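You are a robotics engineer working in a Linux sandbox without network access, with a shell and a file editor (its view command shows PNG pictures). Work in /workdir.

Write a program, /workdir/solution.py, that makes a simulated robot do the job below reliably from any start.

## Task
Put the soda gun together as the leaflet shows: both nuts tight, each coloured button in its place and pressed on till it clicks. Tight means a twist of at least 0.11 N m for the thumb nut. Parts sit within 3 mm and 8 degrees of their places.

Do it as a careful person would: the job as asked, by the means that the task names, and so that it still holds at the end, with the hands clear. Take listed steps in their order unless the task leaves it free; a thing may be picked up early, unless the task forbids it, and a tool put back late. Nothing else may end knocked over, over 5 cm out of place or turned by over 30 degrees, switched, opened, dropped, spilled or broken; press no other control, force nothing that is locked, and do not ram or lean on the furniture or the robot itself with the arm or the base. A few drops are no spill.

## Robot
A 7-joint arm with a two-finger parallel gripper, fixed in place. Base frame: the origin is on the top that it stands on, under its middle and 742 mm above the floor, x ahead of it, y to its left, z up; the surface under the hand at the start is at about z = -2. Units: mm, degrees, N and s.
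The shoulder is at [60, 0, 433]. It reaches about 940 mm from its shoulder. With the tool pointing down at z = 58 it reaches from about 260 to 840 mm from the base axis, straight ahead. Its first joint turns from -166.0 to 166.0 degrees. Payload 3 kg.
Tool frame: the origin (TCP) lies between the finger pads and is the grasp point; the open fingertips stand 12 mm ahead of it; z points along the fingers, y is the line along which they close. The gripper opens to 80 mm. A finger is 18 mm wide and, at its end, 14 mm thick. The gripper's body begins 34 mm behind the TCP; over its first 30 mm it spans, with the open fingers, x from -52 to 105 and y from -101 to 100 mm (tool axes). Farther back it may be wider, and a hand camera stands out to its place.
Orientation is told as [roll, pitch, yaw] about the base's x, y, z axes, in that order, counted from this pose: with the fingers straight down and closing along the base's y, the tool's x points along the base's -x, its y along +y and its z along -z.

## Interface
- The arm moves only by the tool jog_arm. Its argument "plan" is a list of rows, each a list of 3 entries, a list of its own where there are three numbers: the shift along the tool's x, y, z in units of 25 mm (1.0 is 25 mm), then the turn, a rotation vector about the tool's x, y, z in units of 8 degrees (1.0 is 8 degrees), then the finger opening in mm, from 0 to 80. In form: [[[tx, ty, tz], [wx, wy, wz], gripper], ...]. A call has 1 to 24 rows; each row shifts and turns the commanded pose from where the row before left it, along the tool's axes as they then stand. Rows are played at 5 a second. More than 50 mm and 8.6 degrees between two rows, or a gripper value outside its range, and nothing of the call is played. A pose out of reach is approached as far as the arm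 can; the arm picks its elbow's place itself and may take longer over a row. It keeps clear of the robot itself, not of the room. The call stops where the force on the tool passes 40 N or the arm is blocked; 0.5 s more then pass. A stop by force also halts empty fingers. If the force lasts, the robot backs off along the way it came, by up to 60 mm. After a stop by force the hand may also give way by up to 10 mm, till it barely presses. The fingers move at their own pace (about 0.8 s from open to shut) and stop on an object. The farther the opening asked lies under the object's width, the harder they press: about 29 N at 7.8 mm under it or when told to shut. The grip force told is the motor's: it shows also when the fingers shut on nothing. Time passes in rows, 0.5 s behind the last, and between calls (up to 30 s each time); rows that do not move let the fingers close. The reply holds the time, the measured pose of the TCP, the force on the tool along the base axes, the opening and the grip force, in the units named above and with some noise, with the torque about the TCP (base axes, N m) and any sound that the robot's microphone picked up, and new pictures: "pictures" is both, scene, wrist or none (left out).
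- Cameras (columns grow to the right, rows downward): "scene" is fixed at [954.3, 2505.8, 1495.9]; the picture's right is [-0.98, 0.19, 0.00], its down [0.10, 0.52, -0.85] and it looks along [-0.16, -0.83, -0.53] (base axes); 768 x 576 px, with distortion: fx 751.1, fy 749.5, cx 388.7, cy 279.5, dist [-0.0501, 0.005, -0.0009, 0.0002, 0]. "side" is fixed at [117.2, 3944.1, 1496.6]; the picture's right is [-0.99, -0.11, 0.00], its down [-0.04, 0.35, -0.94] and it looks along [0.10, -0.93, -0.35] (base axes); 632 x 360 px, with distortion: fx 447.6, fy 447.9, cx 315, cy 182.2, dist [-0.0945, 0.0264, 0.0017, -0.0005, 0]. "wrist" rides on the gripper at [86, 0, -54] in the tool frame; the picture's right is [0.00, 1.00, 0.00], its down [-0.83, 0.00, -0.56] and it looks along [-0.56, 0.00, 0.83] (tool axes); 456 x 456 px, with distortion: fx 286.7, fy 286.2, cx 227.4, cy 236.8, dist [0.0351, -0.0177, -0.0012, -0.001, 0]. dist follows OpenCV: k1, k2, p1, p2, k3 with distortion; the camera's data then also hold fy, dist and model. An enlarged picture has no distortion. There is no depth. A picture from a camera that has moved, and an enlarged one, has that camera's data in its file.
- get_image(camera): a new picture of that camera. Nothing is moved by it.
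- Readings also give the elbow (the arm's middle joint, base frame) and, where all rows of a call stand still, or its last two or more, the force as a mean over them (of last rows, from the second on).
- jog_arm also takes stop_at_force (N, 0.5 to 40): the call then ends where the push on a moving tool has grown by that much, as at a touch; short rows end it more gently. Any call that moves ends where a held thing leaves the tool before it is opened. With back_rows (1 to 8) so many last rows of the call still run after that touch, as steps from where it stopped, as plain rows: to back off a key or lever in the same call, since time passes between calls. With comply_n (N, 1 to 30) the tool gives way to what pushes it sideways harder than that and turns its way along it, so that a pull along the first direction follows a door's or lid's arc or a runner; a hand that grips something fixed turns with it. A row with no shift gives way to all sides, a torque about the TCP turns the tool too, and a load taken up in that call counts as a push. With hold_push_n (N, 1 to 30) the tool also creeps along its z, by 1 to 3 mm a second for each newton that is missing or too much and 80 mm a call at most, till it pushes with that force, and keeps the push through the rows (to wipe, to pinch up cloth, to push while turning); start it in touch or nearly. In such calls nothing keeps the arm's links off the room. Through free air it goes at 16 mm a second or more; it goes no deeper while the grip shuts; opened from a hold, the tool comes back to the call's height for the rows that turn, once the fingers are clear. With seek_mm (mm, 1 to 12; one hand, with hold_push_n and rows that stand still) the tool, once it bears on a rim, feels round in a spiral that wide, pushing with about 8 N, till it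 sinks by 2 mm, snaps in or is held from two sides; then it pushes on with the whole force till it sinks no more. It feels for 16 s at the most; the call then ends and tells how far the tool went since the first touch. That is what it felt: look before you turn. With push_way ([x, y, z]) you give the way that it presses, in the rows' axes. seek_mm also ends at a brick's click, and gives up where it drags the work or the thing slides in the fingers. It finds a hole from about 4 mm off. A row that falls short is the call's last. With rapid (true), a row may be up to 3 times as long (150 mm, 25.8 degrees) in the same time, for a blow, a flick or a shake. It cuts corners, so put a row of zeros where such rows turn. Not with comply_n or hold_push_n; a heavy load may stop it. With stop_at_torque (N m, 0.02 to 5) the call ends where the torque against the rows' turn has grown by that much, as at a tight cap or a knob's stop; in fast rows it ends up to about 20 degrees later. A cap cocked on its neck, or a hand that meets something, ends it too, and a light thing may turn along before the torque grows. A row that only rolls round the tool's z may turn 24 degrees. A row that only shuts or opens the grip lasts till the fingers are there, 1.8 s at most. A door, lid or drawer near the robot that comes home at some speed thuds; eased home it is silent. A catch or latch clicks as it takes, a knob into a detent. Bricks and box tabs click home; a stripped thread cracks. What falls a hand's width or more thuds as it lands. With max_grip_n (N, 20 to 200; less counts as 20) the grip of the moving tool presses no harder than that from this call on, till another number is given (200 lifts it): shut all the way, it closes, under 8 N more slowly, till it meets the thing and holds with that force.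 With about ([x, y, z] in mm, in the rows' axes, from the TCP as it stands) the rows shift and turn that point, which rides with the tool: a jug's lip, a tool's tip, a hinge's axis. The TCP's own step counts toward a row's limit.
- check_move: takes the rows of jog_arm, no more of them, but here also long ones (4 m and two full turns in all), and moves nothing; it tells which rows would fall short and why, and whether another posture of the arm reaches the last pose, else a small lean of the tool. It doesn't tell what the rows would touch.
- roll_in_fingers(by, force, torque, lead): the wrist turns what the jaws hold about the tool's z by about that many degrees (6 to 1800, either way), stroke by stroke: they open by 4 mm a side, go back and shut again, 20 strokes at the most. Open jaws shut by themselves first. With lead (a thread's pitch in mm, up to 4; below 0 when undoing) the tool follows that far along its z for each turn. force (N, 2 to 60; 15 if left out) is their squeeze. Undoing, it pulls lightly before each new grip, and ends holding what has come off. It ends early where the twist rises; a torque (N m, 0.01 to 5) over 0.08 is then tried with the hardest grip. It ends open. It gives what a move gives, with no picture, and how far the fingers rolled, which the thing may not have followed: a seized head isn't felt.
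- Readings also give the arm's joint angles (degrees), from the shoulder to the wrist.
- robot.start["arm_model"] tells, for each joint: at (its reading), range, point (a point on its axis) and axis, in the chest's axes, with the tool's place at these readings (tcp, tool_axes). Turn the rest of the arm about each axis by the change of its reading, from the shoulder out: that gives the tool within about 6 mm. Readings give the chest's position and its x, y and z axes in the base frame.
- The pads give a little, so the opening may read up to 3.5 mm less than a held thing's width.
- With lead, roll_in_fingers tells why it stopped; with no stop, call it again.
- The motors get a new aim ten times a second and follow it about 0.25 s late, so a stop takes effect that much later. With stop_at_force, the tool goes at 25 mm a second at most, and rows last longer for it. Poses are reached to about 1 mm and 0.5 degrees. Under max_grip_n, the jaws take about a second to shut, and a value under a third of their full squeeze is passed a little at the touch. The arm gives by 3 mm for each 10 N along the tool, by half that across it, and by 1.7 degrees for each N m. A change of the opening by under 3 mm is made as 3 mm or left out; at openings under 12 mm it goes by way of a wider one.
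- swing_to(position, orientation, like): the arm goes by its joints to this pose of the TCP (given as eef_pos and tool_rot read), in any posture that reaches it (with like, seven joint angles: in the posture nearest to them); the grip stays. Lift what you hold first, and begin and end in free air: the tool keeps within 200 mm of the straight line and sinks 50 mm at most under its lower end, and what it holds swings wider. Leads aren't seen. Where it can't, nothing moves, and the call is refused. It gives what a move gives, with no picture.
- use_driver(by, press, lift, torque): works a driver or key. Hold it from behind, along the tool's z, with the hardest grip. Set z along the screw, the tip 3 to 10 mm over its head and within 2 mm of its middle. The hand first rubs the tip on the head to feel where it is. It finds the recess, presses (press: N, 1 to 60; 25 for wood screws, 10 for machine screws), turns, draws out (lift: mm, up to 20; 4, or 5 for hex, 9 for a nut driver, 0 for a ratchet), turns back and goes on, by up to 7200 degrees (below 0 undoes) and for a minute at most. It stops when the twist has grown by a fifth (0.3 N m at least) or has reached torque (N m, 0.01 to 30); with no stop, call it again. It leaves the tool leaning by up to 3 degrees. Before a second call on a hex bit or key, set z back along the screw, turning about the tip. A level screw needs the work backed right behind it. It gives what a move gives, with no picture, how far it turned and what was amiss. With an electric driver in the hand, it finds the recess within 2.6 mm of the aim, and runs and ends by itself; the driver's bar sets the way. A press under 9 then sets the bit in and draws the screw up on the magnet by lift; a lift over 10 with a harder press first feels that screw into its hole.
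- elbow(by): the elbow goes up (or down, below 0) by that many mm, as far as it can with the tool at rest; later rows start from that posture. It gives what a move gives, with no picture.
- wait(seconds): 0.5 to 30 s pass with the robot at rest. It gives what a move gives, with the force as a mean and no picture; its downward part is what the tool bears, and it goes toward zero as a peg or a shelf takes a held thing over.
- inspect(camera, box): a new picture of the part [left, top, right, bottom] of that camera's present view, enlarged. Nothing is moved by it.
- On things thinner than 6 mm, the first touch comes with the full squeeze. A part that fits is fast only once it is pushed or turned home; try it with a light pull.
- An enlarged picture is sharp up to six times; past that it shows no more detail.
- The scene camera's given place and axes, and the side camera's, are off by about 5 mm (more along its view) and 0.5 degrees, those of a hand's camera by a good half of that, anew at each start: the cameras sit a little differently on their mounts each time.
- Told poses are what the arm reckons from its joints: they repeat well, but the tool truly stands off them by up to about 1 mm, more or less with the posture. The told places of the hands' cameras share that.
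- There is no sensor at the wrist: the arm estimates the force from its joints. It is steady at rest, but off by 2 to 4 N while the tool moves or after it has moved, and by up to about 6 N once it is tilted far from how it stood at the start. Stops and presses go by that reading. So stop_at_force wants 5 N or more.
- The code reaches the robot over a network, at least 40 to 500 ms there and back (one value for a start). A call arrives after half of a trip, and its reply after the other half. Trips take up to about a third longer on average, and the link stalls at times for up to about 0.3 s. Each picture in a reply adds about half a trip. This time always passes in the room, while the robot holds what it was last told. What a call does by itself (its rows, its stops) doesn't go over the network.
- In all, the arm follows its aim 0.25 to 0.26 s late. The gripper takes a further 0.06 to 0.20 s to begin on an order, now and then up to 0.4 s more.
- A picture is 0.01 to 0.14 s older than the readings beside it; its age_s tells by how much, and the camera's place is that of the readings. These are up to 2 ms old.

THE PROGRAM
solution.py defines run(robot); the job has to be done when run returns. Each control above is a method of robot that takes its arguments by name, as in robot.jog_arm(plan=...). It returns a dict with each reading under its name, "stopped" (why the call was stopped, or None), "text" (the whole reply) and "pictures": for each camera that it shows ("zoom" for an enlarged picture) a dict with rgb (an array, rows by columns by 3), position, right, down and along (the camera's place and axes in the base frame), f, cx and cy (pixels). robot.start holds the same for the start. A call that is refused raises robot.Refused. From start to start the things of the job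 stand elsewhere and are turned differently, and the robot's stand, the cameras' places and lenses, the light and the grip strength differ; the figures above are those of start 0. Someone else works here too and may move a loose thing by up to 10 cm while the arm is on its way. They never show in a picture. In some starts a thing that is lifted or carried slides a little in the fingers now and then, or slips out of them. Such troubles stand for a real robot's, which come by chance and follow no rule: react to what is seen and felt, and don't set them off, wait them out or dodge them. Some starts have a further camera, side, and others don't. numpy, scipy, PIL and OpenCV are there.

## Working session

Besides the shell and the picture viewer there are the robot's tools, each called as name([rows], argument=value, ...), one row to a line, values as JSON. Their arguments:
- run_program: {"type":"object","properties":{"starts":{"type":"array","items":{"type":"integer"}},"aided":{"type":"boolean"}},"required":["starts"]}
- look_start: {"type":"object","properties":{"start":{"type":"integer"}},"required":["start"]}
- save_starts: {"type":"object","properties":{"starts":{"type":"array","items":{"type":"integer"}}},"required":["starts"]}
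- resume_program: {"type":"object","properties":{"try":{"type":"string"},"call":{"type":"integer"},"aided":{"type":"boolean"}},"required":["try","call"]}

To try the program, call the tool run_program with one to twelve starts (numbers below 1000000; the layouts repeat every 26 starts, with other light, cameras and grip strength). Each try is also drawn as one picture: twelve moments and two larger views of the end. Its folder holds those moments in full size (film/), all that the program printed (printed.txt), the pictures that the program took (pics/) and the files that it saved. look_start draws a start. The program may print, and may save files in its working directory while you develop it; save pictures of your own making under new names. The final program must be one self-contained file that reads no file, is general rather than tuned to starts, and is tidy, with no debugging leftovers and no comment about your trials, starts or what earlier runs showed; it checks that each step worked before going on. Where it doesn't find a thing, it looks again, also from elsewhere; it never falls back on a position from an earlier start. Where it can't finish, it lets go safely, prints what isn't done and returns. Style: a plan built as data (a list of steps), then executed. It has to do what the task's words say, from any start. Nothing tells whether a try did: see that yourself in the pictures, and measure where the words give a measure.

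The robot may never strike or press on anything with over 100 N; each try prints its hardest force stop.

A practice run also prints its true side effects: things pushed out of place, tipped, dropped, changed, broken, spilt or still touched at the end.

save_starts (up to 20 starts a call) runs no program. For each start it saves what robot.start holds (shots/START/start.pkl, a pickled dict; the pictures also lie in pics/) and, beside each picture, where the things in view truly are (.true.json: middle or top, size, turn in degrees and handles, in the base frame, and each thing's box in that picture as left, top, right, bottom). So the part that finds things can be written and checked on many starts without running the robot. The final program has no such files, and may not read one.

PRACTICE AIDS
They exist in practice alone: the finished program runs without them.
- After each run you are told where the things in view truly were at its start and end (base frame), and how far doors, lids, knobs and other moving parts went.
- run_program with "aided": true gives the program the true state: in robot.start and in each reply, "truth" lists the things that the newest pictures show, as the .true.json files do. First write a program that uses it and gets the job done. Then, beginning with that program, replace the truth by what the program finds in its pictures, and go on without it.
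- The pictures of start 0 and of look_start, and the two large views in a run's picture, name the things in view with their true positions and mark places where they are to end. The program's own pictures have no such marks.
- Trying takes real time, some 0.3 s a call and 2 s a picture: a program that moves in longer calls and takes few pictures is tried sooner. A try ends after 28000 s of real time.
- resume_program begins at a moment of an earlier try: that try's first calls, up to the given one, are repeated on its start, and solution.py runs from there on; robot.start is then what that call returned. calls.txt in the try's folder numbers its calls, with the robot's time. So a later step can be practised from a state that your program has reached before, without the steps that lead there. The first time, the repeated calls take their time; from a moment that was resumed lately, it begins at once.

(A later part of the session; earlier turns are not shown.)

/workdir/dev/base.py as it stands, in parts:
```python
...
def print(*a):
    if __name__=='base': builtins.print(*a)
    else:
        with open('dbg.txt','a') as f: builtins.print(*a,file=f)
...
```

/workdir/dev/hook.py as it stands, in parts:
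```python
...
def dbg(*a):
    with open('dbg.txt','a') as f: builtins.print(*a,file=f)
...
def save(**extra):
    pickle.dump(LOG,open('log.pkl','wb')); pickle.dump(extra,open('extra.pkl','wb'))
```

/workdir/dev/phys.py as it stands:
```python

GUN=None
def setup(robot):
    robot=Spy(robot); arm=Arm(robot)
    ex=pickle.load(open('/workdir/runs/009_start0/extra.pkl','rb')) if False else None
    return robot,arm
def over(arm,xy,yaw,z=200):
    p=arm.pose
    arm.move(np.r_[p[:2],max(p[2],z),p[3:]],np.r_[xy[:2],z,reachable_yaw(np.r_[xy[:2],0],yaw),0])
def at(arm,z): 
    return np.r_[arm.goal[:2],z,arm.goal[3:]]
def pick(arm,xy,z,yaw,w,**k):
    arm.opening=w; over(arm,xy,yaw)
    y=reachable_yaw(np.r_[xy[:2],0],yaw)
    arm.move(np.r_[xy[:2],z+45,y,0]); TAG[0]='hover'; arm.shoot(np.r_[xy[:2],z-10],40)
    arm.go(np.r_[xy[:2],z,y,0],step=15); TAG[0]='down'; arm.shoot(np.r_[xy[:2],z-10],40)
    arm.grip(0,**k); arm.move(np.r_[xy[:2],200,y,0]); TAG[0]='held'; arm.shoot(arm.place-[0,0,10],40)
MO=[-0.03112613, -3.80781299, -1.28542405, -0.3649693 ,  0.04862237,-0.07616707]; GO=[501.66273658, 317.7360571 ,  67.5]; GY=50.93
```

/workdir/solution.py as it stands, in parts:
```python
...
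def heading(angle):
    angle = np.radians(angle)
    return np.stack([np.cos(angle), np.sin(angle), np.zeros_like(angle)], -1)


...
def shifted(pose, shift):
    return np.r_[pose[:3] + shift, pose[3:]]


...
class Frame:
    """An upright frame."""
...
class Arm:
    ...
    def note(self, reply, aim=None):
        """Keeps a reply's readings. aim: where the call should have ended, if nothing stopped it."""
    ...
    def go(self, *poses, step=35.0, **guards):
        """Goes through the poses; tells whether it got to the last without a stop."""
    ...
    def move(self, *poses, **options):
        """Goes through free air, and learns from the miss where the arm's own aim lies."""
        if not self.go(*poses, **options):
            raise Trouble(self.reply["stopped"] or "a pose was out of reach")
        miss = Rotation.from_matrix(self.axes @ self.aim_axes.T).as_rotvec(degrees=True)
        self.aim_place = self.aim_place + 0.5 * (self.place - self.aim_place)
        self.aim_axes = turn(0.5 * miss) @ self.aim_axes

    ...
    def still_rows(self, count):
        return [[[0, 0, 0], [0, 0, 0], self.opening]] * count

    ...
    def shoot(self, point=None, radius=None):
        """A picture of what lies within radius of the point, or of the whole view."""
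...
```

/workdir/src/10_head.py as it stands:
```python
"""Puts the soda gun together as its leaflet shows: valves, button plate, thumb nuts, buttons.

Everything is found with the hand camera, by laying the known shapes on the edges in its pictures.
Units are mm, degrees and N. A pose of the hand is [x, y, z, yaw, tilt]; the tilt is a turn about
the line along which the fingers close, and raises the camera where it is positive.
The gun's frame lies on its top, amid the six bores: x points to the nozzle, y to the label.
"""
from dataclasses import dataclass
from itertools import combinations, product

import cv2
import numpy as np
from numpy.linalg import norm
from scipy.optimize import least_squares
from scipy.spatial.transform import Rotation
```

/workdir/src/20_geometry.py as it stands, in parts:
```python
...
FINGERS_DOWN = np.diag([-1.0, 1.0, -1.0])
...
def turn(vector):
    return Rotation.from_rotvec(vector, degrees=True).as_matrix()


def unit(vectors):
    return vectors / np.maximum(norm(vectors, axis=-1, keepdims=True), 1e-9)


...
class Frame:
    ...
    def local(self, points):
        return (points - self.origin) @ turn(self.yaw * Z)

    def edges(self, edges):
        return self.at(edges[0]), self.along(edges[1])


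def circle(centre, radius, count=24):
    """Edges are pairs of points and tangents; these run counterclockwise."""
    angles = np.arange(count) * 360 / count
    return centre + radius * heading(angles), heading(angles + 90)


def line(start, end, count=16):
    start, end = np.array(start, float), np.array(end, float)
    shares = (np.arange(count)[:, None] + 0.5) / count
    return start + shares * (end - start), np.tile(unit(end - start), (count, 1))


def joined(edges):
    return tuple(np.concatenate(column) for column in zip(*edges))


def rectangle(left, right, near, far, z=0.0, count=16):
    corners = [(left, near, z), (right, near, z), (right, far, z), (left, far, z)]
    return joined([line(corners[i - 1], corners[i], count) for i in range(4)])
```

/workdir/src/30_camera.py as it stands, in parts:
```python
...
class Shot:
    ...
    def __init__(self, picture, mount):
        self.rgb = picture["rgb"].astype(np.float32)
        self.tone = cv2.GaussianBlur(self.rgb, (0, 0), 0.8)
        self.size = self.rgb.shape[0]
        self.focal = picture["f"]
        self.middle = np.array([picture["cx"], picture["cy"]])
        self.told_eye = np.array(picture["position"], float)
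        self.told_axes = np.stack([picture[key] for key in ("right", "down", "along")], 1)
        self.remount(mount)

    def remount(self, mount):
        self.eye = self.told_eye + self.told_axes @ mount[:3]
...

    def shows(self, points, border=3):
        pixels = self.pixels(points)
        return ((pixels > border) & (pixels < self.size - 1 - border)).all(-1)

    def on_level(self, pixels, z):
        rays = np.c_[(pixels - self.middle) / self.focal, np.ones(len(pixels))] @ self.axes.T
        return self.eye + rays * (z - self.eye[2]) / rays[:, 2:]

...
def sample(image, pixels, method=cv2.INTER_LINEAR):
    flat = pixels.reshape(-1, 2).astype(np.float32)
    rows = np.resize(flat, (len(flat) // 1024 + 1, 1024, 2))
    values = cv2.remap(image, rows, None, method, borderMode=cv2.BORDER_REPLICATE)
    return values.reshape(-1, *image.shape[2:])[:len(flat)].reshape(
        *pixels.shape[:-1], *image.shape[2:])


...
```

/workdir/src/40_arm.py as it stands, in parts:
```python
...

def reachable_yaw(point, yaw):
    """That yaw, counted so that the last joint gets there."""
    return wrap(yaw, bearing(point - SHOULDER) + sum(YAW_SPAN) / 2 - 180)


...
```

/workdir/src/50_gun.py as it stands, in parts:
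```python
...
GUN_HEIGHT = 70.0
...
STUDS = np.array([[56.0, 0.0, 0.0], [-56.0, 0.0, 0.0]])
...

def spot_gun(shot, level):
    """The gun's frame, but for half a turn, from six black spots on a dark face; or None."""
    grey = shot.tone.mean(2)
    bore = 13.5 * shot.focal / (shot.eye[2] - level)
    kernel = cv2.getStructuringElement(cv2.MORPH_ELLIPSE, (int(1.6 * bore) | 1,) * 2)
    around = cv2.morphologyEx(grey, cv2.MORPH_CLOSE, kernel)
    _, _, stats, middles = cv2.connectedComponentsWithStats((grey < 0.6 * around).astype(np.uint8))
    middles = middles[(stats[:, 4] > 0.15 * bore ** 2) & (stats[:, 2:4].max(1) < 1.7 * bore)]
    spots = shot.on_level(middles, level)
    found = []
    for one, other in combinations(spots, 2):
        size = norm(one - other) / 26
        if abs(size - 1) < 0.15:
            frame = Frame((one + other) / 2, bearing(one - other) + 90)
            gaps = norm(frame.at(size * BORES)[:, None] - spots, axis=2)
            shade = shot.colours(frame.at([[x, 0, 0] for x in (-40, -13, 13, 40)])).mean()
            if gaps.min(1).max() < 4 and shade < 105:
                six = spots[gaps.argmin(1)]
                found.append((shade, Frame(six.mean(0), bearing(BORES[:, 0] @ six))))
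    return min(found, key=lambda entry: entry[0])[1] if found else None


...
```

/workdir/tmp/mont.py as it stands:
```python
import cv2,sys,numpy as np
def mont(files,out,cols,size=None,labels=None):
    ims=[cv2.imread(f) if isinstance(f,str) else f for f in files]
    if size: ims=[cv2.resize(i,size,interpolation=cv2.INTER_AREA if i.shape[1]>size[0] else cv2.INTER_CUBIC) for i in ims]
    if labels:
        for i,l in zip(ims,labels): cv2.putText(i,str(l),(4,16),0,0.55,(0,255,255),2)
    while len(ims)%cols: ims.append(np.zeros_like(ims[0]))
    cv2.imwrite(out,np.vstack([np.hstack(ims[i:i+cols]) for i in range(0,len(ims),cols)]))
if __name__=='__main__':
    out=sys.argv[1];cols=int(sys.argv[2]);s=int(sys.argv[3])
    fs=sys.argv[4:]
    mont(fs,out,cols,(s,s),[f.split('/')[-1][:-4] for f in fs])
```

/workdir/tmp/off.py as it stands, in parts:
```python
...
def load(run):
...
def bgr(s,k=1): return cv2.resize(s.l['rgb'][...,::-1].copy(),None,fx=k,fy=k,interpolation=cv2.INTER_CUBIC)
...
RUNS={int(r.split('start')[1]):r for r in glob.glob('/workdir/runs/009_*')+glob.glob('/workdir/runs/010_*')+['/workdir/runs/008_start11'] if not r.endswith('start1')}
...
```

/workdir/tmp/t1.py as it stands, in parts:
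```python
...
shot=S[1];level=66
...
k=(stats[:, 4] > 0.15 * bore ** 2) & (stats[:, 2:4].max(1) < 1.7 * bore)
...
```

View /workdir/tmp/a.png

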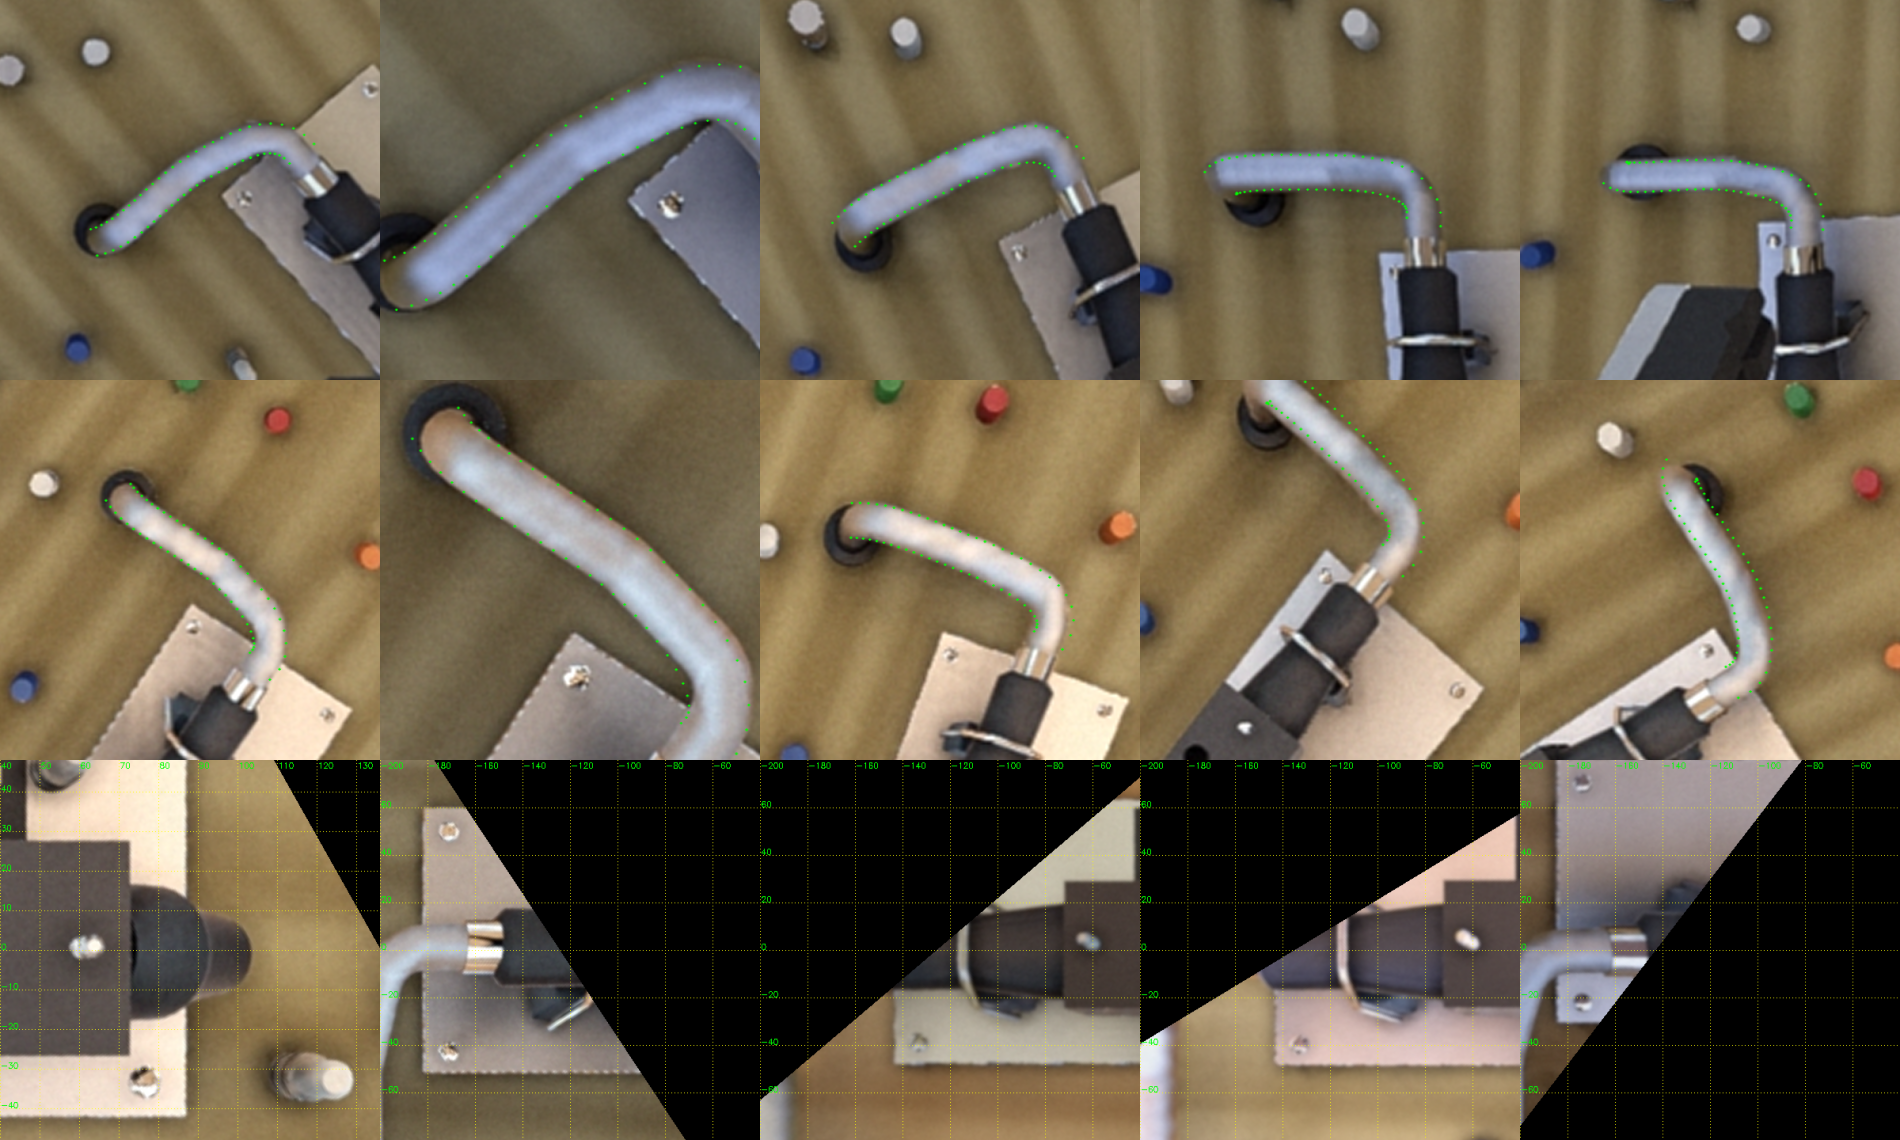

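```bash
cd /workdir && cat > dev/e8.py <<'E'
def run(robot):
    robot,arm=setup(robot)
    gun=Frame(np.array(GO),GY); arm.mount=np.array(MO); arm.opening=0.
    p0=arm.pose; depth=24 if arm.width<12 else 14
    try:
        for mode in ('comply','seek'):
          for dx,dy in ((1.3,0),(-1.3,0),(0,1.3),(2.5,0),(0,-2.5)):
            p=shifted(p0,dx*heading(p0[3])+dy*heading(p0[3]+90))
            dbg('TRY',mode,dx,dy)
            arm.move(shifted(p,10*Z)); arm.move(p,step=5)
            if mode=='comply':
                arm.go(shifted(p,-depth*Z),step=1.5,stop_at_force=8,comply_n=3)
            else:
                arm.go(shifted(p,-depth*Z),step=1.5,stop_at_force=6)
                arm.note(robot.jog_arm(plan=arm.still_rows(8),hold_push_n=8,seek_mm=4))
            arm.move(np.r_[arm.place[:2],p0[2],p0[3:]],step=5)
            TAG[0]='held'; arm.shoot(arm.place-8*Z,18)
    except Exception as e:
        import traceback; dbg(traceback.format_exc()); print('FAIL',e)
    save(mount=arm.mount,gun=(gun.origin,gun.yaw))
E
cat src/[1-5]*.py dev/hook.py dev/phys.py dev/e8.py > solution.py
```

```text
(no output)
```

resume_program(try="011_start0", call=10, aided=true)

```text
start 0: the program ran to its end; ended at 111 s after 56 calls; force stops 0; side effects: gun valve is still touched; picture: runs/015_start0/film.png
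truly, at the start (base frame, mm): valve middle [632.0, 416.0, 16.0], turned 126.0 degrees; valve middle [520.0, 474.0, 16.0], turned 172.0 degrees; valve middle [469.0, 642.0, 16.0], turned -37.0 degrees; valve middle [538.0, 188.0, 16.0], turned 121.0 degrees; valve middle [292.0, 264.0, 16.0], turned -176.0 degrees; valve middle [436.0, 318.0, 19.0], turned -65.0 degrees; button plate middle [694.0, 355.0, 14.0], turned -116.0 degrees; thumb nut middle [346.0, 393.0, 8.0], turned -31.0 degrees; thumb nut middle [371.0, 10.0, 8.0], turned -76.0 degrees; red button middle [619.0, 146.0, 5.0], turned 176.0 degrees; white button middle [352.0, 62.0, 5.0], turned -130.0 degrees; green button middle [402.0, 365.0, 5.0], turned 43.0 degrees; blue button middle [546.0, 81.0, 5.0], turned -50.0 degrees; leaflet middle [772.0, 62.0, 141.0], turned -134.0 degrees
truly, at the end (base frame, mm): valve middle [632.0, 416.0, 16.0], turned 126.0 degrees; valve middle [520.0, 474.0, 16.0], turned 172.0 degrees; valve middle [469.0, 642.0, 16.0], turned -37.0 degrees; valve middle [538.0, 188.0, 16.0], turned 121.0 degrees; valve middle [292.0, 264.0, 16.0], turned -176.0 degrees; valve middle [529.0, 332.0, 93.0], turned -99.0 degrees; button plate middle [694.0, 355.0, 14.0], turned -116.0 degrees; thumb nut middle [346.0, 393.0, 8.0], turned -31.0 degrees; green button middle [402.0, 365.0, 5.0], turned 43.0 degrees; plate rest middle [694.0, 355.0, 5.0], turned -116.0 degrees; valve stand middle [605.0, 499.0, 5.0], turned -132.0 degrees; leaflet middle [772.0, 62.0, 141.0], turned -134.0 degrees
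```

resume_program(try="012_start0", call=123, aided=true)

```text
start 0: the program ran to its end; ended at 217 s after 37 calls; force stops 0; side effects: none; picture: runs/016_start0/film.png
truly, at the start (base frame, mm): valve middle [632.0, 416.0, 16.0], turned 126.0 degrees; valve middle [520.0, 474.0, 16.0], turned 172.0 degrees; valve middle [469.0, 642.0, 16.0], turned -37.0 degrees; valve middle [538.0, 188.0, 16.0], turned 121.0 degrees; valve middle [292.0, 264.0, 16.0], turned -176.0 degrees; valve middle [436.0, 318.0, 19.0], turned -65.0 degrees; button plate middle [694.0, 355.0, 14.0], turned -116.0 degrees; thumb nut middle [346.0, 393.0, 8.0], turned -31.0 degrees; thumb nut middle [371.0, 10.0, 8.0], turned -76.0 degrees; red button middle [619.0, 146.0, 5.0], turned 176.0 degrees; white button middle [352.0, 62.0, 5.0], turned -130.0 degrees; green button middle [402.0, 365.0, 5.0], turned 43.0 degrees; blue button middle [546.0, 81.0, 5.0], turned -50.0 degrees; leaflet middle [772.0, 62.0, 141.0], turned -134.0 degrees
truly, at the end (base frame, mm): valve middle [509.0, 347.0, 68.0], turned 72.0 degrees; valve middle [492.0, 326.0, 68.0], turned 158.0 degrees; valve middle [476.0, 305.0, 68.0], turned 5.0 degrees; valve middle [496.0, 288.0, 68.0], turned 68.0 degrees; valve middle [513.0, 309.0, 68.0], turned -122.0 degrees; valve middle [530.0, 330.0, 68.0], turned -110.0 degrees; button plate middle [502.0, 317.0, 71.0], turned -130.0 degrees; thumb nut middle [537.0, 361.0, 88.0], turned -82.0 degrees; green button middle [402.0, 365.0, 5.0], turned 43.0 degrees; valve stand middle [605.0, 499.0, 5.0], turned -132.0 degrees; plate rest middle [694.0, 355.0, 5.0], turned -116.0 degrees; leaflet middle [772.0, 62.0, 141.0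], turned -134.0 degrees
FAIL stopped in row 4: the held thing left the tool; the commanded pose is now the measured one
```

resume_program(try="013_start0", call=168, aided=true)

```text
start 0: the program ran to its end; ended at 699 s after 56 calls; force stops 0; side effects: gun yellow is still touched; picture: runs/017_start0/film.png
truly, at the start (base frame, mm): valve middle [632.0, 416.0, 16.0], turned 126.0 degrees; valve middle [520.0, 474.0, 16.0], turned 172.0 degrees; valve middle [469.0, 642.0, 16.0], turned -37.0 degrees; valve middle [538.0, 188.0, 16.0], turned 121.0 degrees; valve middle [292.0, 264.0, 16.0], turned -176.0 degrees; valve middle [436.0, 318.0, 19.0], turned -65.0 degrees; button plate middle [694.0, 355.0, 14.0], turned -116.0 degrees; thumb nut middle [346.0, 393.0, 8.0], turned -31.0 degrees; thumb nut middle [371.0, 10.0, 8.0], turned -76.0 degrees; red button middle [619.0, 146.0, 5.0], turned 176.0 degrees; white button middle [352.0, 62.0, 5.0], turned -130.0 degrees; green button middle [402.0, 365.0, 5.0], turned 43.0 degrees; blue button middle [546.0, 81.0, 5.0], turned -50.0 degrees; leaflet middle [772.0, 62.0, 141.0], turned -134.0 degrees
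truly, at the end (base frame, mm): valve middle [509.0, 347.0, 68.0], turned 72.0 degrees; valve middle [492.0, 326.0, 68.0], turned 158.0 degrees; valve middle [476.0, 305.0, 68.0], turned 5.0 degrees; valve middle [496.0, 288.0, 68.0], turned 68.0 degrees; valve middle [513.0, 309.0, 68.0], turned -122.0 degrees; valve middle [530.0, 330.0, 68.0], turned -110.0 degrees; button plate middle [502.0, 317.0, 71.0], turned -130.0 degrees; thumb nut middle [537.0, 361.0, 84.0], turned -71.0 degrees; thumb nut middle [467.0, 274.0, 84.0], turned 73.0 degrees; yellow button middle [533.0, 330.0, 191.0], turned -75.0 degrees; green button middle [402.0, 365.0, 5.0], turned 43.0 degrees; plate rest middle [694.0, 355.0, 5.0], turned -116.0 degrees; valve stand middle [605.0, 499.0, 5.0], turned -132.0 degrees; leaflet middle [772.0, 62.0, 141.0], turned -134.0 degrees
```

```bash
cd /workdir; for r in 014 015 016; do echo == $r; grep -E "TRY|stop_at|seek_mm|Error|Refused" runs/${r}_start0/dbg.txt | sed -e 's/q \[[^]]*\]//' -e 's/the force on the tool changed.*//' -e "s/{[^}]*}//" -e 's/Tz [^ ]*//' | cut -c1-300; done
```

```text
== 014
== 015
TRY comply 1.3 0
   #3 18.6 jog17 g0  [528.7, 331.8, 101.1] [0.1, 0.0, 95.6] F [0.4, -0.7, 1.3]  w 9.0 28.9  stopped in row 6: 
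TRY comply -1.3 0
   #8 25.5 jog17 g0  [529.0, 329.7, 84.1] [0.7, 0.4, 95.6] F [-2.0, -0.3, 5.9]  w 9.0 28.6 
TRY comply 0 1.3
   #13 33.3 jog16 g0  [528.6, 330.6, 84.0] [1.3, -0.1, 96.6] F [-0.5, -0.4, 6.2]  w 9.0 28.9 
TRY comply 2.5 0
   #18 38.8 jog17 g0  [529.6, 334.3, 101.9] [0.2, -0.3, 95.6] F [-0.6, -0.3, 0.9]  w 9.0 29.5  stopped in row 6: 
TRY comply 0 -2.5
   #23 43.6 jog17 g0  [531.8, 331.6, 102.0] [-0.1, 0.4, 95.6] F [-0.2, 0.9, 0.6]  w 9.0 29.3  stopped in row 7: 
TRY seek 1.3 0
   #28 48.8 jog16 g0  [528.6, 331.9, 100.9] [0.0, 0.0, 95.6] F [0.2, 0.8, 1.6]  w 9.0 29.0  stopped in row 6: 
   #29 52.2 jog8 g0  [528.6, 331.2, 83.8] [-0.1, -0.2, 95.6] F [0.2, 0.4, 1.2]  w 9.0 28.5  the tool went since the first touch: [0.0, -0.6, -17.0] stopped in row 8: it sank and bears again, or is held from two sides; the commanded pose is now the measured one
TRY seek -1.3 0
   #34 60.3 jog16 g0  [529.2, 329.8, 83.8] [0.1, 0.3, 95.6] F [1.1, -0.1, 1.7]  w 8.8 29.3  stopped in row 16: 
   #35 64.9 jog8 g0  [528.7, 329.2, 83.8] [-0.7, -0.5, 95.6] F [2.3, 0.8, 1.4]  w 8.8 28.4  the tool went since the first touch: [-0.8, -1.0, -0.1] stopped in row 8: it sank and bears again, or is held from two sides; the commanded pose is now the measured one
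TRY seek 0 1.3
   #40 70.9 jog16 g0  [528.7, 330.5, 100.3] [-0.1, -0.1, 95.6] F [0.5, 0.1, 0.4]  w 8.8 29.1  stopped in row 7: 
   #41 74.9 jog8 g0  [528.7, 330.7, 83.4] [0.1, -0.4, 95.6] F [-2.3, -1.1, 2.5]  w 9.0 28.5  the tool went since the first touch: [0.2, 0.3, -16.7] stopped in row 8: it sank and bears again, or is held from two sides; the commanded pose is now the measured one
TRY seek 2.5 0
   #46 80.7 jog17 g0  [528.8, 333.8, 101.4] [-0.4, 0.1, 95.5] F [-0.6, -0.3, 1.4]  w 9.0 29.0  stopped in row 6: 
   #47 87.6 jog8 g0  [528.4, 331.6, 83.1] [-0.4, -0.7, 95.5] F [0.1, -0.1, 1.9]  w 9.0 28.6  the tool went since the first touch: [-0.5, -2.1, -18.4] stopped in row 8: it sank and bears again, or is held from two sides; the commanded pose is now the measured one
TRY seek 0 -2.5
   #52 93.4 jog16 g0  [532.1, 331.4, 100.7] [0.0, 0.0, 95.5] F [0.5, 0.3, 0.9]  w 9.0 28.9  stopped in row 6: 
   #53 109.2 jog8 g0  [528.4, 333.2, 87.9] [-0.4, -0.4, 95.4] F [0.2, 1.0, 1.4]  w 9.0 29.2  the tool went since the first touch: [-3.9, 1.7, -12.7] stopped in row 8: it sank and bears again, or is held from two sides; the commanded pose is now the measured one
== 016
TRY comply 1.3 0
   #3 150.1 jog10 g0  [538.0, 362.4, 185.7] [0.4, 0.1, 50.9] F [0.1, 1.0, 0.1]  w 17.6 28.8 
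TRY comply -1.3 0
   #8 156.2 jog10 g0  [536.2, 360.4, 185.1] [-0.1, -0.1, 50.9] F [0.8, 1.0, -0.4]  w 17.6 29.0 
TRY comply 0 1.3
   #13 162.4 jog10 g0  [536.3, 362.5, 185.7] [0.2, -0.6, 50.9] F [-0.1, -0.2, 1.4]  w 17.6 29.6 
TRY comply 2.5 0
   #18 168.6 jog10 g0  [538.3, 363.3, 184.7] [0.0, -0.1, 50.9] F [0.1, 1.2, 0.1]  w 17.6 28.5 
TRY comply 0 -2.5
   #23 174.6 jog10 g0  [539.1, 359.8, 186.4] [0.0, -0.1, 50.9] F [-0.5, -0.1, 1.3]  w 17.6 28.4 
TRY seek 1.3 0
   #28 180.6 jog10 g0  [538.2, 362.5, 185.7] [0.0, -0.2, 50.9] F [0.0, 0.8, 0.8]  w 17.6 29.5 
   #29 193.2 jog8 g0  [537.2, 361.8, 104.8] [0.0, 0.0, 50.4] F [-3.6, -1.9, 0.3]  w 17.6 29.1 
TRY seek -1.3 0
   #34 202.8 jog10 g0  [536.6, 360.6, 186.0] [-0.1, -0.2, 50.9] F [0.8, 1.3, 2.0]  w 17.6 29.5 
   #35 215.4 jog8 g0  [536.6, 361.3, 105.7] [0.0, -0.2, 51.0] F [1.9, 1.9, -0.1]  w 17.3 28.7 grep: runs/014_start0/dbg.txt: No such file or directory
```

```bash
cd /workdir && for r in 017; do grep -E "TRY seek|seek_mm|Error|Refused" runs/${r}_start0/dbg.txt | sed -e 's/q \[[^]]*\]//' -e 's/the force on the tool changed.*//' -e "s/{[^}]*}//" -e 's/Tz [^ ]*//' | cut -c1-260; done; python - <<'E'
exec(open('/workdir/tmp/off.py').read())
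S,ex,gun=load('015_start0'); S2,_,_=load('016_start0'); S3,_,_=load('017_start0')
print([[t['tilt'] for t in s.l['truth'] if t['centre'][2]>80 and t['name']=='valve'] for s in S])
mont([bgr(s) for s in (S[0],S[-1],S2[0],S3[0])],'tmp/a.png',4)
E
```

```text
TRY seek 1.3 0
   #29 607.4 jog8 g0  [528.6, 333.2, 105.6] [0.0, -0.1, 96.9] F [0.3, 0.4, 1.0]  w 15.3 28.9 
TRY seek -1.3 0
   #35 629.2 jog8 g0  [528.8, 330.1, 105.6] [0.0, -0.1, 96.9] F [-1.3, 0.7, 0.5]  w 15.3 28.8 
TRY seek 0 1.3
   #41 651.0 jog8 g0  [527.9, 330.5, 105.3] [0.0, -0.1, 96.9] F [0.7, -0.9, 1.2]  w 15.2 29.5 
TRY seek 2.5 0
   #47 672.8 jog8 g0  [528.1, 333.4, 105.8] [0.0, -0.1, 96.9] F [1.2, 0.0, 0.8]  w 15.2 29.3 
TRY seek 0 -2.5
   #53 694.6 jog8 g0  [531.4, 331.8, 104.8] [0.0, -0.1, 96.9] F [1.0, -0.7, 1.4]  w 15.2 28.3 
[[0], [1], [1], [0], [0], [1], [1], [0], [4], [7]]
```

View /workdir/tmp/a.png

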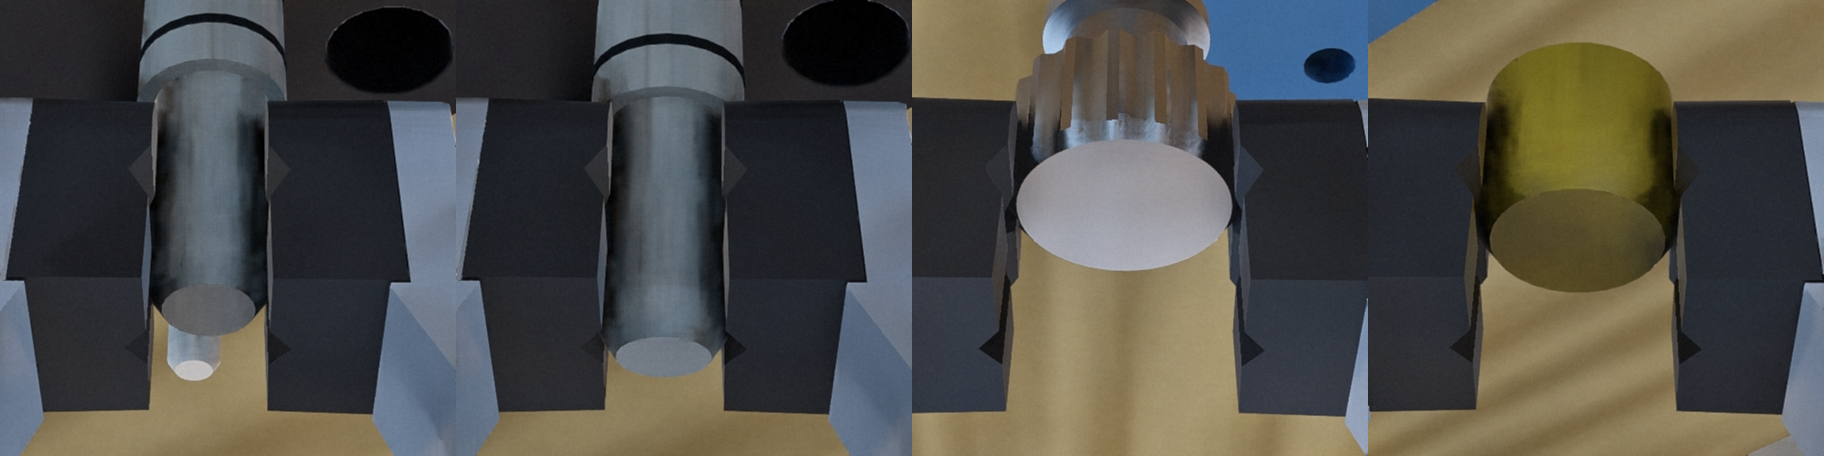

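```bash
cd /workdir && python - <<'E'
s=open('src/20_geometry.py').read()
s=s.replace('''    def edges(self, edges):
        return self.at(edges[0]), self.along(edges[1])
''','''    def edges(self, edges):
        return self.at(edges[0]), self.along(edges[1])

    def solids(self, solids):
        return [solid.moved(self.origin, turn(self.yaw * Z)) for solid in solids]


@dataclass
class Solid:
    """A box; a radius rounds the edges along its z, as far as to make it a cylinder."""
    middle: np.ndarray
    axes: np.ndarray
    half: np.ndarray
    radius: float = 0.0

    def moved(self, place, axes):
        return Solid(place + axes @ self.middle, axes @ self.axes, self.half, self.radius)

    def skin(self, spacing=np.inf):
        """Points on its faces; without a spacing, its corners."""
        ticks = [np.linspace(-half, half, int(2 * half / spacing) + 2) for half in self.half]
        points = np.array(list(product(*ticks)))
        return self.middle + points[(np.abs(points) == self.half).any(1)] @ self.axes.T

    def distance(self, points):
        x, y, z = np.moveaxis(np.abs((points - self.middle) @ self.axes) - self.half, -1, 0)
        return beyond(beyond(x + self.radius, y + self.radius) - self.radius, z)


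def beyond(one, other):
    """The distance from a corner, given the distances from its two faces."""
    return np.where((one > 0) & (other > 0), np.sqrt(one ** 2 + other ** 2), np.maximum(one, other))


def box(*spans):
    low, high = np.sort(np.array(spans, float)).T
    return Solid((low + high) / 2, np.eye(3), (high - low) / 2)


def axes_about(axis, toward=(0.6, 0.7, 0.4)):
    """Axes with z along the axis, and x leaning toward the other direction."""
    across = unit(np.cross(axis, np.add(toward, (1e-3, 2e-3, 0))))
    return np.stack([np.cross(across, axis), across, axis], 1)


def rod(start, end, radius):
    start, end = np.array(start, float), np.array(end, float)
    half = np.array([radius, radius, norm(end - start) / 2])
    return Solid((start + end) / 2, axes_about(unit(end - start)), half, radius)


def clearance(points, solids):
    return np.min([solid.distance(points) for solid in solids], 0)
''')
open('src/20_geometry.py','w').write(s)
s=open('src/10_head.py').read()
s=s.replace("from dataclasses import dataclass\n","from dataclasses import dataclass, replace\nfrom functools import lru_cache\n")
s=s.replace("from numpy.linalg import norm\n","from numpy.lib.stride_tricks import sliding_window_view\nfrom numpy.linalg import norm\n")
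open('src/10_head.py','w').write(s)
s=open('src/30_camera.py').read()
s=s.replace('''        self.remount(mount)

    def remount''','''        self.open = np.pad(np.ones((self.size - 6,) * 2, np.uint8), 3)
        self.remount(mount)

    def remount''')
s=s.replace('''    def shows(self, points, border=3):
        pixels = self.pixels(points)
        return ((pixels > border) & (pixels < self.size - 1 - border)).all(-1)
''','''    def hide(self, solids):
        """Rules out the parts of the picture that these solids cover."""
        for solid in solids:
            corners = solid.skin()
            if ((corners - self.eye) @ self.axes[:, 2]).max() > 0:
                hull = cv2.convexHull(self.pixels(corners).round().astype(np.int32))
                cv2.fillConvexPoly(self.open, hull, 0)
        return self

    def shows(self, points):
        return sample(self.open, self.pixels(points), cv2.INTER_NEAREST) > 0
''')
open('src/30_camera.py','w').write(s)
s=open('src/40_arm.py').read()
s=s.replace('''

def reachable_yaw''','''STAND = [box((-205, 140), (-135, 210), (78, 100)), rod((0, 0, 0), (0, 0, 80), 105),
         box((-90, 135), (-92, 92), (100, 200)), rod((60, 0, 200), (60, 0, 350), 75)]
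PALM = [box((-19, 19), (-101, 101), (-60, -34)), box((-24, 24), (-101, 101), (-100, -60)),
        box((-52, -19), (-16, 16), (-86, -50)), box((73, 108), (-14, 14), (-88, -52)),
        box((24, 73), (-14, 14), (-108, -72)), box((-42, 42), (-42, 42), (-270, -100))]


def fingers(opening):
    """Pads and shanks in the tool's frame."""
    return [box((-half, half), side * (opening / 2 + np.array(across)), along) for side in (-1, 1)
            for half, across, along in ((9, (0, 14), (-6, 12)), (10, (3, 20), (-17, -6)),
                                        (10.5, (6, 26), (-34, -17)))]


def reachable_yaw''')
open('src/40_arm.py','w').write(s)
s=open('src/50_gun.py').read()
s=s.replace('''

def spot_gun''','''BASE_PLATE = box((-170, 100), (-45, 81), (-GUN_HEIGHT, 3 - GUN_HEIGHT))
HOSE = [(-160, 0, -15), (-188, -1, -17), (-200, -18, -21), (-205, -60, -30), (-205, -108, -29),
        (-205, -126, -42), (-205, -128, -70)]
GUN_BODY = [box((-68, 68), (-26, 26), (-29, 0)), rod((-150, 0, -15), (-68, 0, -15), 18),
            box((68, 90), (-17, 17), (-42, 0)), box((90, 106), (-11, 11), (-54, -16)),
            box((-119, -111), (-24, 24), (-67, 3)), box((-126, -104), (-22, 22), (-67, -25)),
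            box((-60, 60), (-15, 15), (-67, -29)),
            *(rod(start, end, 9) for start, end in zip(HOSE, HOSE[1:]))]
GUN_FITTINGS = [BASE_PLATE, rod(HOSE[-1], HOSE[-1] + 5 * Z, 16),
                *(rod(stud, stud + 15 * Z, 2.5) for stud in STUDS)]


def spot_gun''',1)
s=s.replace('''    kernel = cv2.getStructuringElement(cv2.MORPH_ELLIPSE, (int(1.6 * bore) | 1,) * 2)
    around = cv2.morphologyEx(grey, cv2.MORPH_CLOSE, kernel)
    _, _, stats, middles = cv2.connectedComponentsWithStats((grey < 0.6 * around).astype(np.uint8))
    middles = middles[(stats[:, 4] > 0.15 * bore ** 2) & (stats[:, 2:4].max(1) < 1.7 * bore)]
    spots = shot.on_level(middles, level)
''','''    reach = int(round(0.8 * bore))
    ring = cv2.circle(np.zeros((2 * reach + 1,) * 2, np.uint8), (reach, reach), reach, 1)
    darker = cv2.GaussianBlur(grey, (0, 0), bore / 8) < 0.7 * cv2.erode(grey, ring)
    middles = cv2.connectedComponentsWithStats(darker.astype(np.uint8))[3][1:]
    spots = shot.on_level(middles, level)
''')
open('src/50_gun.py','w').write(s)
E
cat > src/60_parts.py <<'E'

# ---------------------------------------------------------------- finding the small parts


@dataclass(frozen=True)
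class Kind:
    """A turned part. profile: (height, radius) from foot to head; rims: circles that show."""
    name: str
    profile: tuple
    rims: tuple

    @property
    def height(self):
        return self.profile[-1][0]

    @property
    def radius(self):
        return max(radius for _, radius in self.profile)


VALVE = Kind("valve", ((0, 5), (1.4, 6.5), (17.4, 6.5), (17.5, 5), (33.5, 5), (36, 3.5)),
             ((36, 3.5), (17.4, 6.5), (13.3, 6.5), (12.3, 6.5), (5.3, 6.5), (4.3, 6.5)))
NUT = Kind("thumb nut", ((0, 7.8), (2, 7.8), (2.1, 5.7), (7.9, 5.7), (8, 9.5), (18, 9.5), (19, 8.55)),
           ((19, 8.55), (8, 9.5)))
BUTTON = Kind("button", ((0, 8), (11.8, 8), (13, 6.85)), ((13, 6.85),))
KINDS = (VALVE, NUT, BUTTON)


@lru_cache(maxsize=None)
def outline(kind, slant):
    """The edges that show from a direction slant degrees off the part's axis, toward its x."""
    heights, radii = np.array(kind.profile).T
    view = turn(slant * Y) @ Z

    def blocked(points, way):
        rays = points[:, None] + np.geomspace(0.2, 40, 40)[:, None] * way
        return (norm(rays[..., :2], axis=2) < np.interp(rays[..., 2], heights, radii, 0, 0) - 0.02).any(1)

    edges = []
    for height, radius in sorted({*kind.profile, *kind.rims}):
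        points, tangents = circle(height * Z, radius, 4 * round(0.8 * radius))
        shown = ~blocked(points, view) & (~blocked(points, -view) | ((height, radius) in kind.rims))
        edges.append((points[shown], tangents[shown]))
    for (low, radius), (high, _), side in ((*pair, side) for side in (-1, 1)
                                           for pair in zip(kind.profile, kind.profile[1:])):
        if high - low > 4:
            points, tangents = line((0, side * radius, low), (0, side * radius, high),
                                    int((high - low) * view[0] / 2 + 0.5))
            shown = ~blocked(points, view)
            edges.append((points[shown], tangents[shown]))
    points, tangents = joined(edges)
    return points - kind.height / 2 * Z, tangents


@dataclass(eq=False)
class Part:
    """axis runs from foot to head; score tells how well the pictures bear the part out."""
    kind: Kind
    middle: np.ndarray
    axis: np.ndarray
    score: float = 0.0

    def at(self, height):
        return self.middle + (height - self.kind.height / 2) * self.axis

    def edges(self, eye):
        view = unit(eye - self.middle)
        slant = 2 * round(np.degrees(np.arccos(np.clip(view @ self.axis, -1, 1))) / 2)
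        points, tangents = outline(self.kind, slant)
        axes = axes_about(self.axis, view)
        return self.middle + points @ axes.T, tangents @ axes.T


def resting(kind, axis):
    """The part as it rests on the origin."""
    return Part(kind, Z * (kind.height / 2 if axis[2] else kind.radius), axis)


STANDING = [resting(kind, Z) for kind in KINDS]
LYING = [resting(kind, heading(angle)) for kind, step in zip(KINDS, (15, 30, 30))
         for angle in np.arange(0.0, 360, step)]


def edge_field(shot, points):
    """The picture's edges over a grid of points 1 mm apart.

    Each is a complex number: its angle is twice the edge's, its size is 1 on a clear edge.
    """
    scale = shot.scale(points.mean((0, 1)))
    tone = cv2.GaussianBlur(shot.rgb, (0, 0), max(0.45 * scale, 0.4))
    flat = np.log(sample(tone, shot.pixels(points), cv2.INTER_CUBIC).clip(0) + 40)
    slopes = (cv2.Scharr(flat, -1, 0, 1) - 1j * cv2.Scharr(flat, -1, 1, 0)) / 32
    nearby = cv2.dilate((np.abs(slopes) ** 2).sum(2), np.ones((3, 3)))
    return (slopes ** 2).sum(2) / (nearby + KK ** 2)

KK = 0.035
def spot_parts(shots, area, half, shapes):
    """Where the shapes may rest within half (x, y) of the area's origin; the likeliest first."""
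    lift, rim = 10.0, 44
    cell = int(np.clip(min(shot.eye[2] - area.origin[2] for shot in shots) / 10, 16, 40))
    counts = np.ceil(2 * np.array(half) / cell).astype(int)
    xs, ys = (np.arange(-rim, count * cell + rim) - count * cell // 2 for count in counts)
    grid = area.at(np.stack(np.broadcast_arrays(xs, ys[:, None], lift), -1))
    views = [(area.local(shot.eye), edge_field(shot, grid), shot.shows(grid)) for shot in shots]
    views = [(eye, np.abs(field) * shown, sliding_window_view(field * shown, (cell, cell)),
              sliding_window_view(shown, (cell, cell))) for eye, field, shown in views]
    found = []
    for column, row in product(*(rim + cell * np.arange(count) for count in counts)):
        spot = np.array([xs[column + cell // 2], ys[row + cell // 2], 0])
        around = np.s_[row - 8:row + cell + 8, column - 8:column + cell + 8]
        if max((strength[around] > 0.6).sum() for _, strength, _, _ in views) < 15:
            continue
        agreed, seen = np.zeros((2, len(shapes), cell, cell))
        for eye, strength, field, shown in views:
            for index, shape in enumerate(shapes if strength[around].any() else ()):
                points, tangents = shape.edges(eye - spot)
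                rays = np.stack([points, points + 0.1 * tangents]) + spot - eye
                here, ahead = (eye - spot + rays * (lift - eye[2]) / rays[..., 2:]) @ [1, 1j, 0]
                at = (row + here.imag.round().astype(int).clip(-rim, rim),
                      column + here.real.round().astype(int).clip(-rim, rim))
                expected = np.exp(-2j * np.angle(ahead - here)).astype(np.complex64)
                agreed[index] += np.tensordot(expected, field[at], 1).real / len(here)
                seen[index] += shown[at].sum(0, np.uint8) / len(here)
        scores = agreed / (seen + 0.4)
        best = scores.max(0)
        for y, x in np.argwhere((best > 0.2) & (best == cv2.dilate(best, np.ones((11, 11))))):
            shape = shapes[scores[:, y, x].argmax()]
            found.append(Part(shape.kind, area.at(shape.middle + [xs[column + x], ys[row + y], 0]),
                              area.along(shape.axis), best[y, x]))
    return sorted(found, key=lambda part: -part.score)
E
cat >> tmp/off.py <<'E'
def tool(s):
    return s.l['p'],Rotation.from_euler('xyz',s.l['rot'],degrees=True).as_matrix()@FINGERS_DOWN
def masked(s,gun=None):
    s.hide([f.moved(*tool(s)) for f in fingers(s.l['width'])])
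    if gun: s.hide(gun.solids(GUN_BODY)+STAND)
    return s
def small(ex): return [t for t in ex['truth'] if t['name'] in('valve','thumb nut') or t['name'].endswith(' button')]
E
cat > tmp/t9.py <<'E'
import os; os.environ['OMP_NUM_THREADS']=os.environ['OPENBLAS_NUM_THREADS']='1'
exec(open('/workdir/tmp/off.py').read()); cv2.setNumThreads(1)
for a in sys.argv[3:]: exec(a)
def one(n):
    S,ex,gun=load(RUNS[n]); t0=time.time()
    W=[masked(s,gun) for s in S if s.tag in sys.argv[2].split(',')]
    F=spot_parts(W,Frame(gun.at([-20,20,-70]),gun.yaw),(460,280),STANDING+[s for s in LYING if s.kind is VALVE])
    big=[Solid(np.array(t['centre']),turn(t['yaw']*Z),np.array(t['size'])/2+[0,0,30]) for t in ex['truth'] if t['name'] in('leaflet','valve stand','button plate')]
    K=[]
    for f in F:
        if clearance(f.middle,big+gun.solids(GUN_BODY))>3 and all(norm((f.middle-k.middle)[:2])>20 for k in K): K.append(f)
    out=[];used=set()
    for t in small(ex):
        d=[norm((k.middle-t['centre'])[:2]) for k in K]; i=int(np.argmin(d)); k=K[i]
        if d[i]<15: used.add(i)
        ok=t['name'].endswith(k.kind.name) and (k.axis[2]>.5)==(t['tilt']<30)
        out.append((k.score if d[i]<15 else 0,t['name'][:3]+('' if ok else '>'+k.kind.name[0]+('L' if k.axis[2]<.5 else ''))+('' if d[i]<3 else '~%d'%d[i])))
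    out.sort()
    return '%d %.0fs '%(n,time.time()-t0)+' '.join('%s:%d'%(b,100*a) for i,(a,b) in enumerate(out) if i<3 or len(b)>3)+' | F '+' '.join('%d%s(%d,%d)'%(100*k.score,k.kind.name[0],*gun.local(k.middle)[:2]) for k in [k for i,k in enumerate(K) if i not in used][:4])
from multiprocessing import Pool
with Pool(2) as p:
    for r in p.imap(one,eval(sys.argv[1])): print(r,flush=True)
E
python tmp/t9.py "sorted(RUNS)" wide,survey
```

```text
0 11s val:27 val:31 val:32 | F 29t(-214,-114) 28v(64,-15) 27t(-99,-13) 26b(185,-86)
2 11s val:24 val:27 val:28 | F 23v(-34,63) 23t(90,1) 23v(0,64) 22v(34,63)
3 10s val:29 val:32 ora:43 | F 32b(-214,-115) 27b(0,65) 27v(34,64) 24b(1,41)
4 10s val:27 val:34 val:39 | F 30b(36,63) 28b(1,41) 27v(0,64) 26t(-196,-113)
5 10s val:32 val:33 val:33 | F 25b(122,-131) 25t(-196,-112) 23v(-304,298) 22v(-35,64)
6 12s val:23 val>t:27 val:28 whi~3:32 | F 30b(0,42) 26b(34,42) 26b(-35,43)
7 12s val:27 val:32 val:33 | F 30t(100,-1) 24v(34,63) 24v(0,62) 23v(-34,62)
8 11s val:30 val:34 val:35 | F 28v(33,62) 27b(-2,42) 25t(89,2) 23v(-1,64)
9 11s val:26 val:27 val:28 | F 25v(73,-12) 24b(88,-123) 23t(101,-1) 22v(34,62)
10 11s val:28 val:28 val:30 | F 24t(-199,-111) 23v(34,62) 23v(-35,62) 20v(-145,0)
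11 11s val:25 val:29 val:29 | F 28v(33,63) 26v(-35,63) 25b(-3,41) 24t(91,2)
12 12s val:25 val:29 val:30 | F 31t(99,0) 27v(34,62) 24v(-138,-4) 23b(106,-127)
13 11s val:33 val:34 val:35 | F 37b(0,40) 34b(-34,40) 33b(35,39) 28v(0,62)
14 10s val:27 val:29 val:29 val>t~3:29 | F 28v(-1,41) 25v(0,63) 25b(32,41) 23v(-34,41)
15 9s val:27 val:28 val:30 | F 25t(91,3) 23b(-2,43) 21b(-37,44) 21v(176,-81)
17 12s val:24 val:28 val:29 | F 27t(-214,-113) 26v(34,63) 25v(0,63) 23v(-35,62)
18 9s val~21:0 val:24 val:30 | F 26v(-34,63) 25v(95,-120) 25v(0,64) 25v(34,63)
19 9s val:22 val:27 val:35 | F 26t(-198,-111) 25v(97,-109) 24v(33,63) 24t(-82,6)
20 11s val:36 val:37 val:38 | F 28t(99,-1) 26v(33,63) 25v(-1,62) 24v(-36,63)
21 11s val>b~10:24 val:35 val:39 | F 36b(0,41) 34v(34,62) 32t(-214,-116) 32b(33,42)
22 8s val:28 val:33 val:33 | F 24b(-3,43) 24v(34,63) 23t(-216,-118) 21b(-37,44)
23 11s val>b~31:0 val:26 val:28 | F 24v(-371,245) 24v(-404,266) 24v(-418,283) 21v(-1,64)
24 9s val:30 val:31 val:37 | F 34b(-214,-117) 26v(35,64) 26v(-35,64) 25v(1,64)
25 12s val:30 val:35 val:38 | F 28v(34,62) 27v(-146,0) 26b(-3,41) 24b(-36,62)
```

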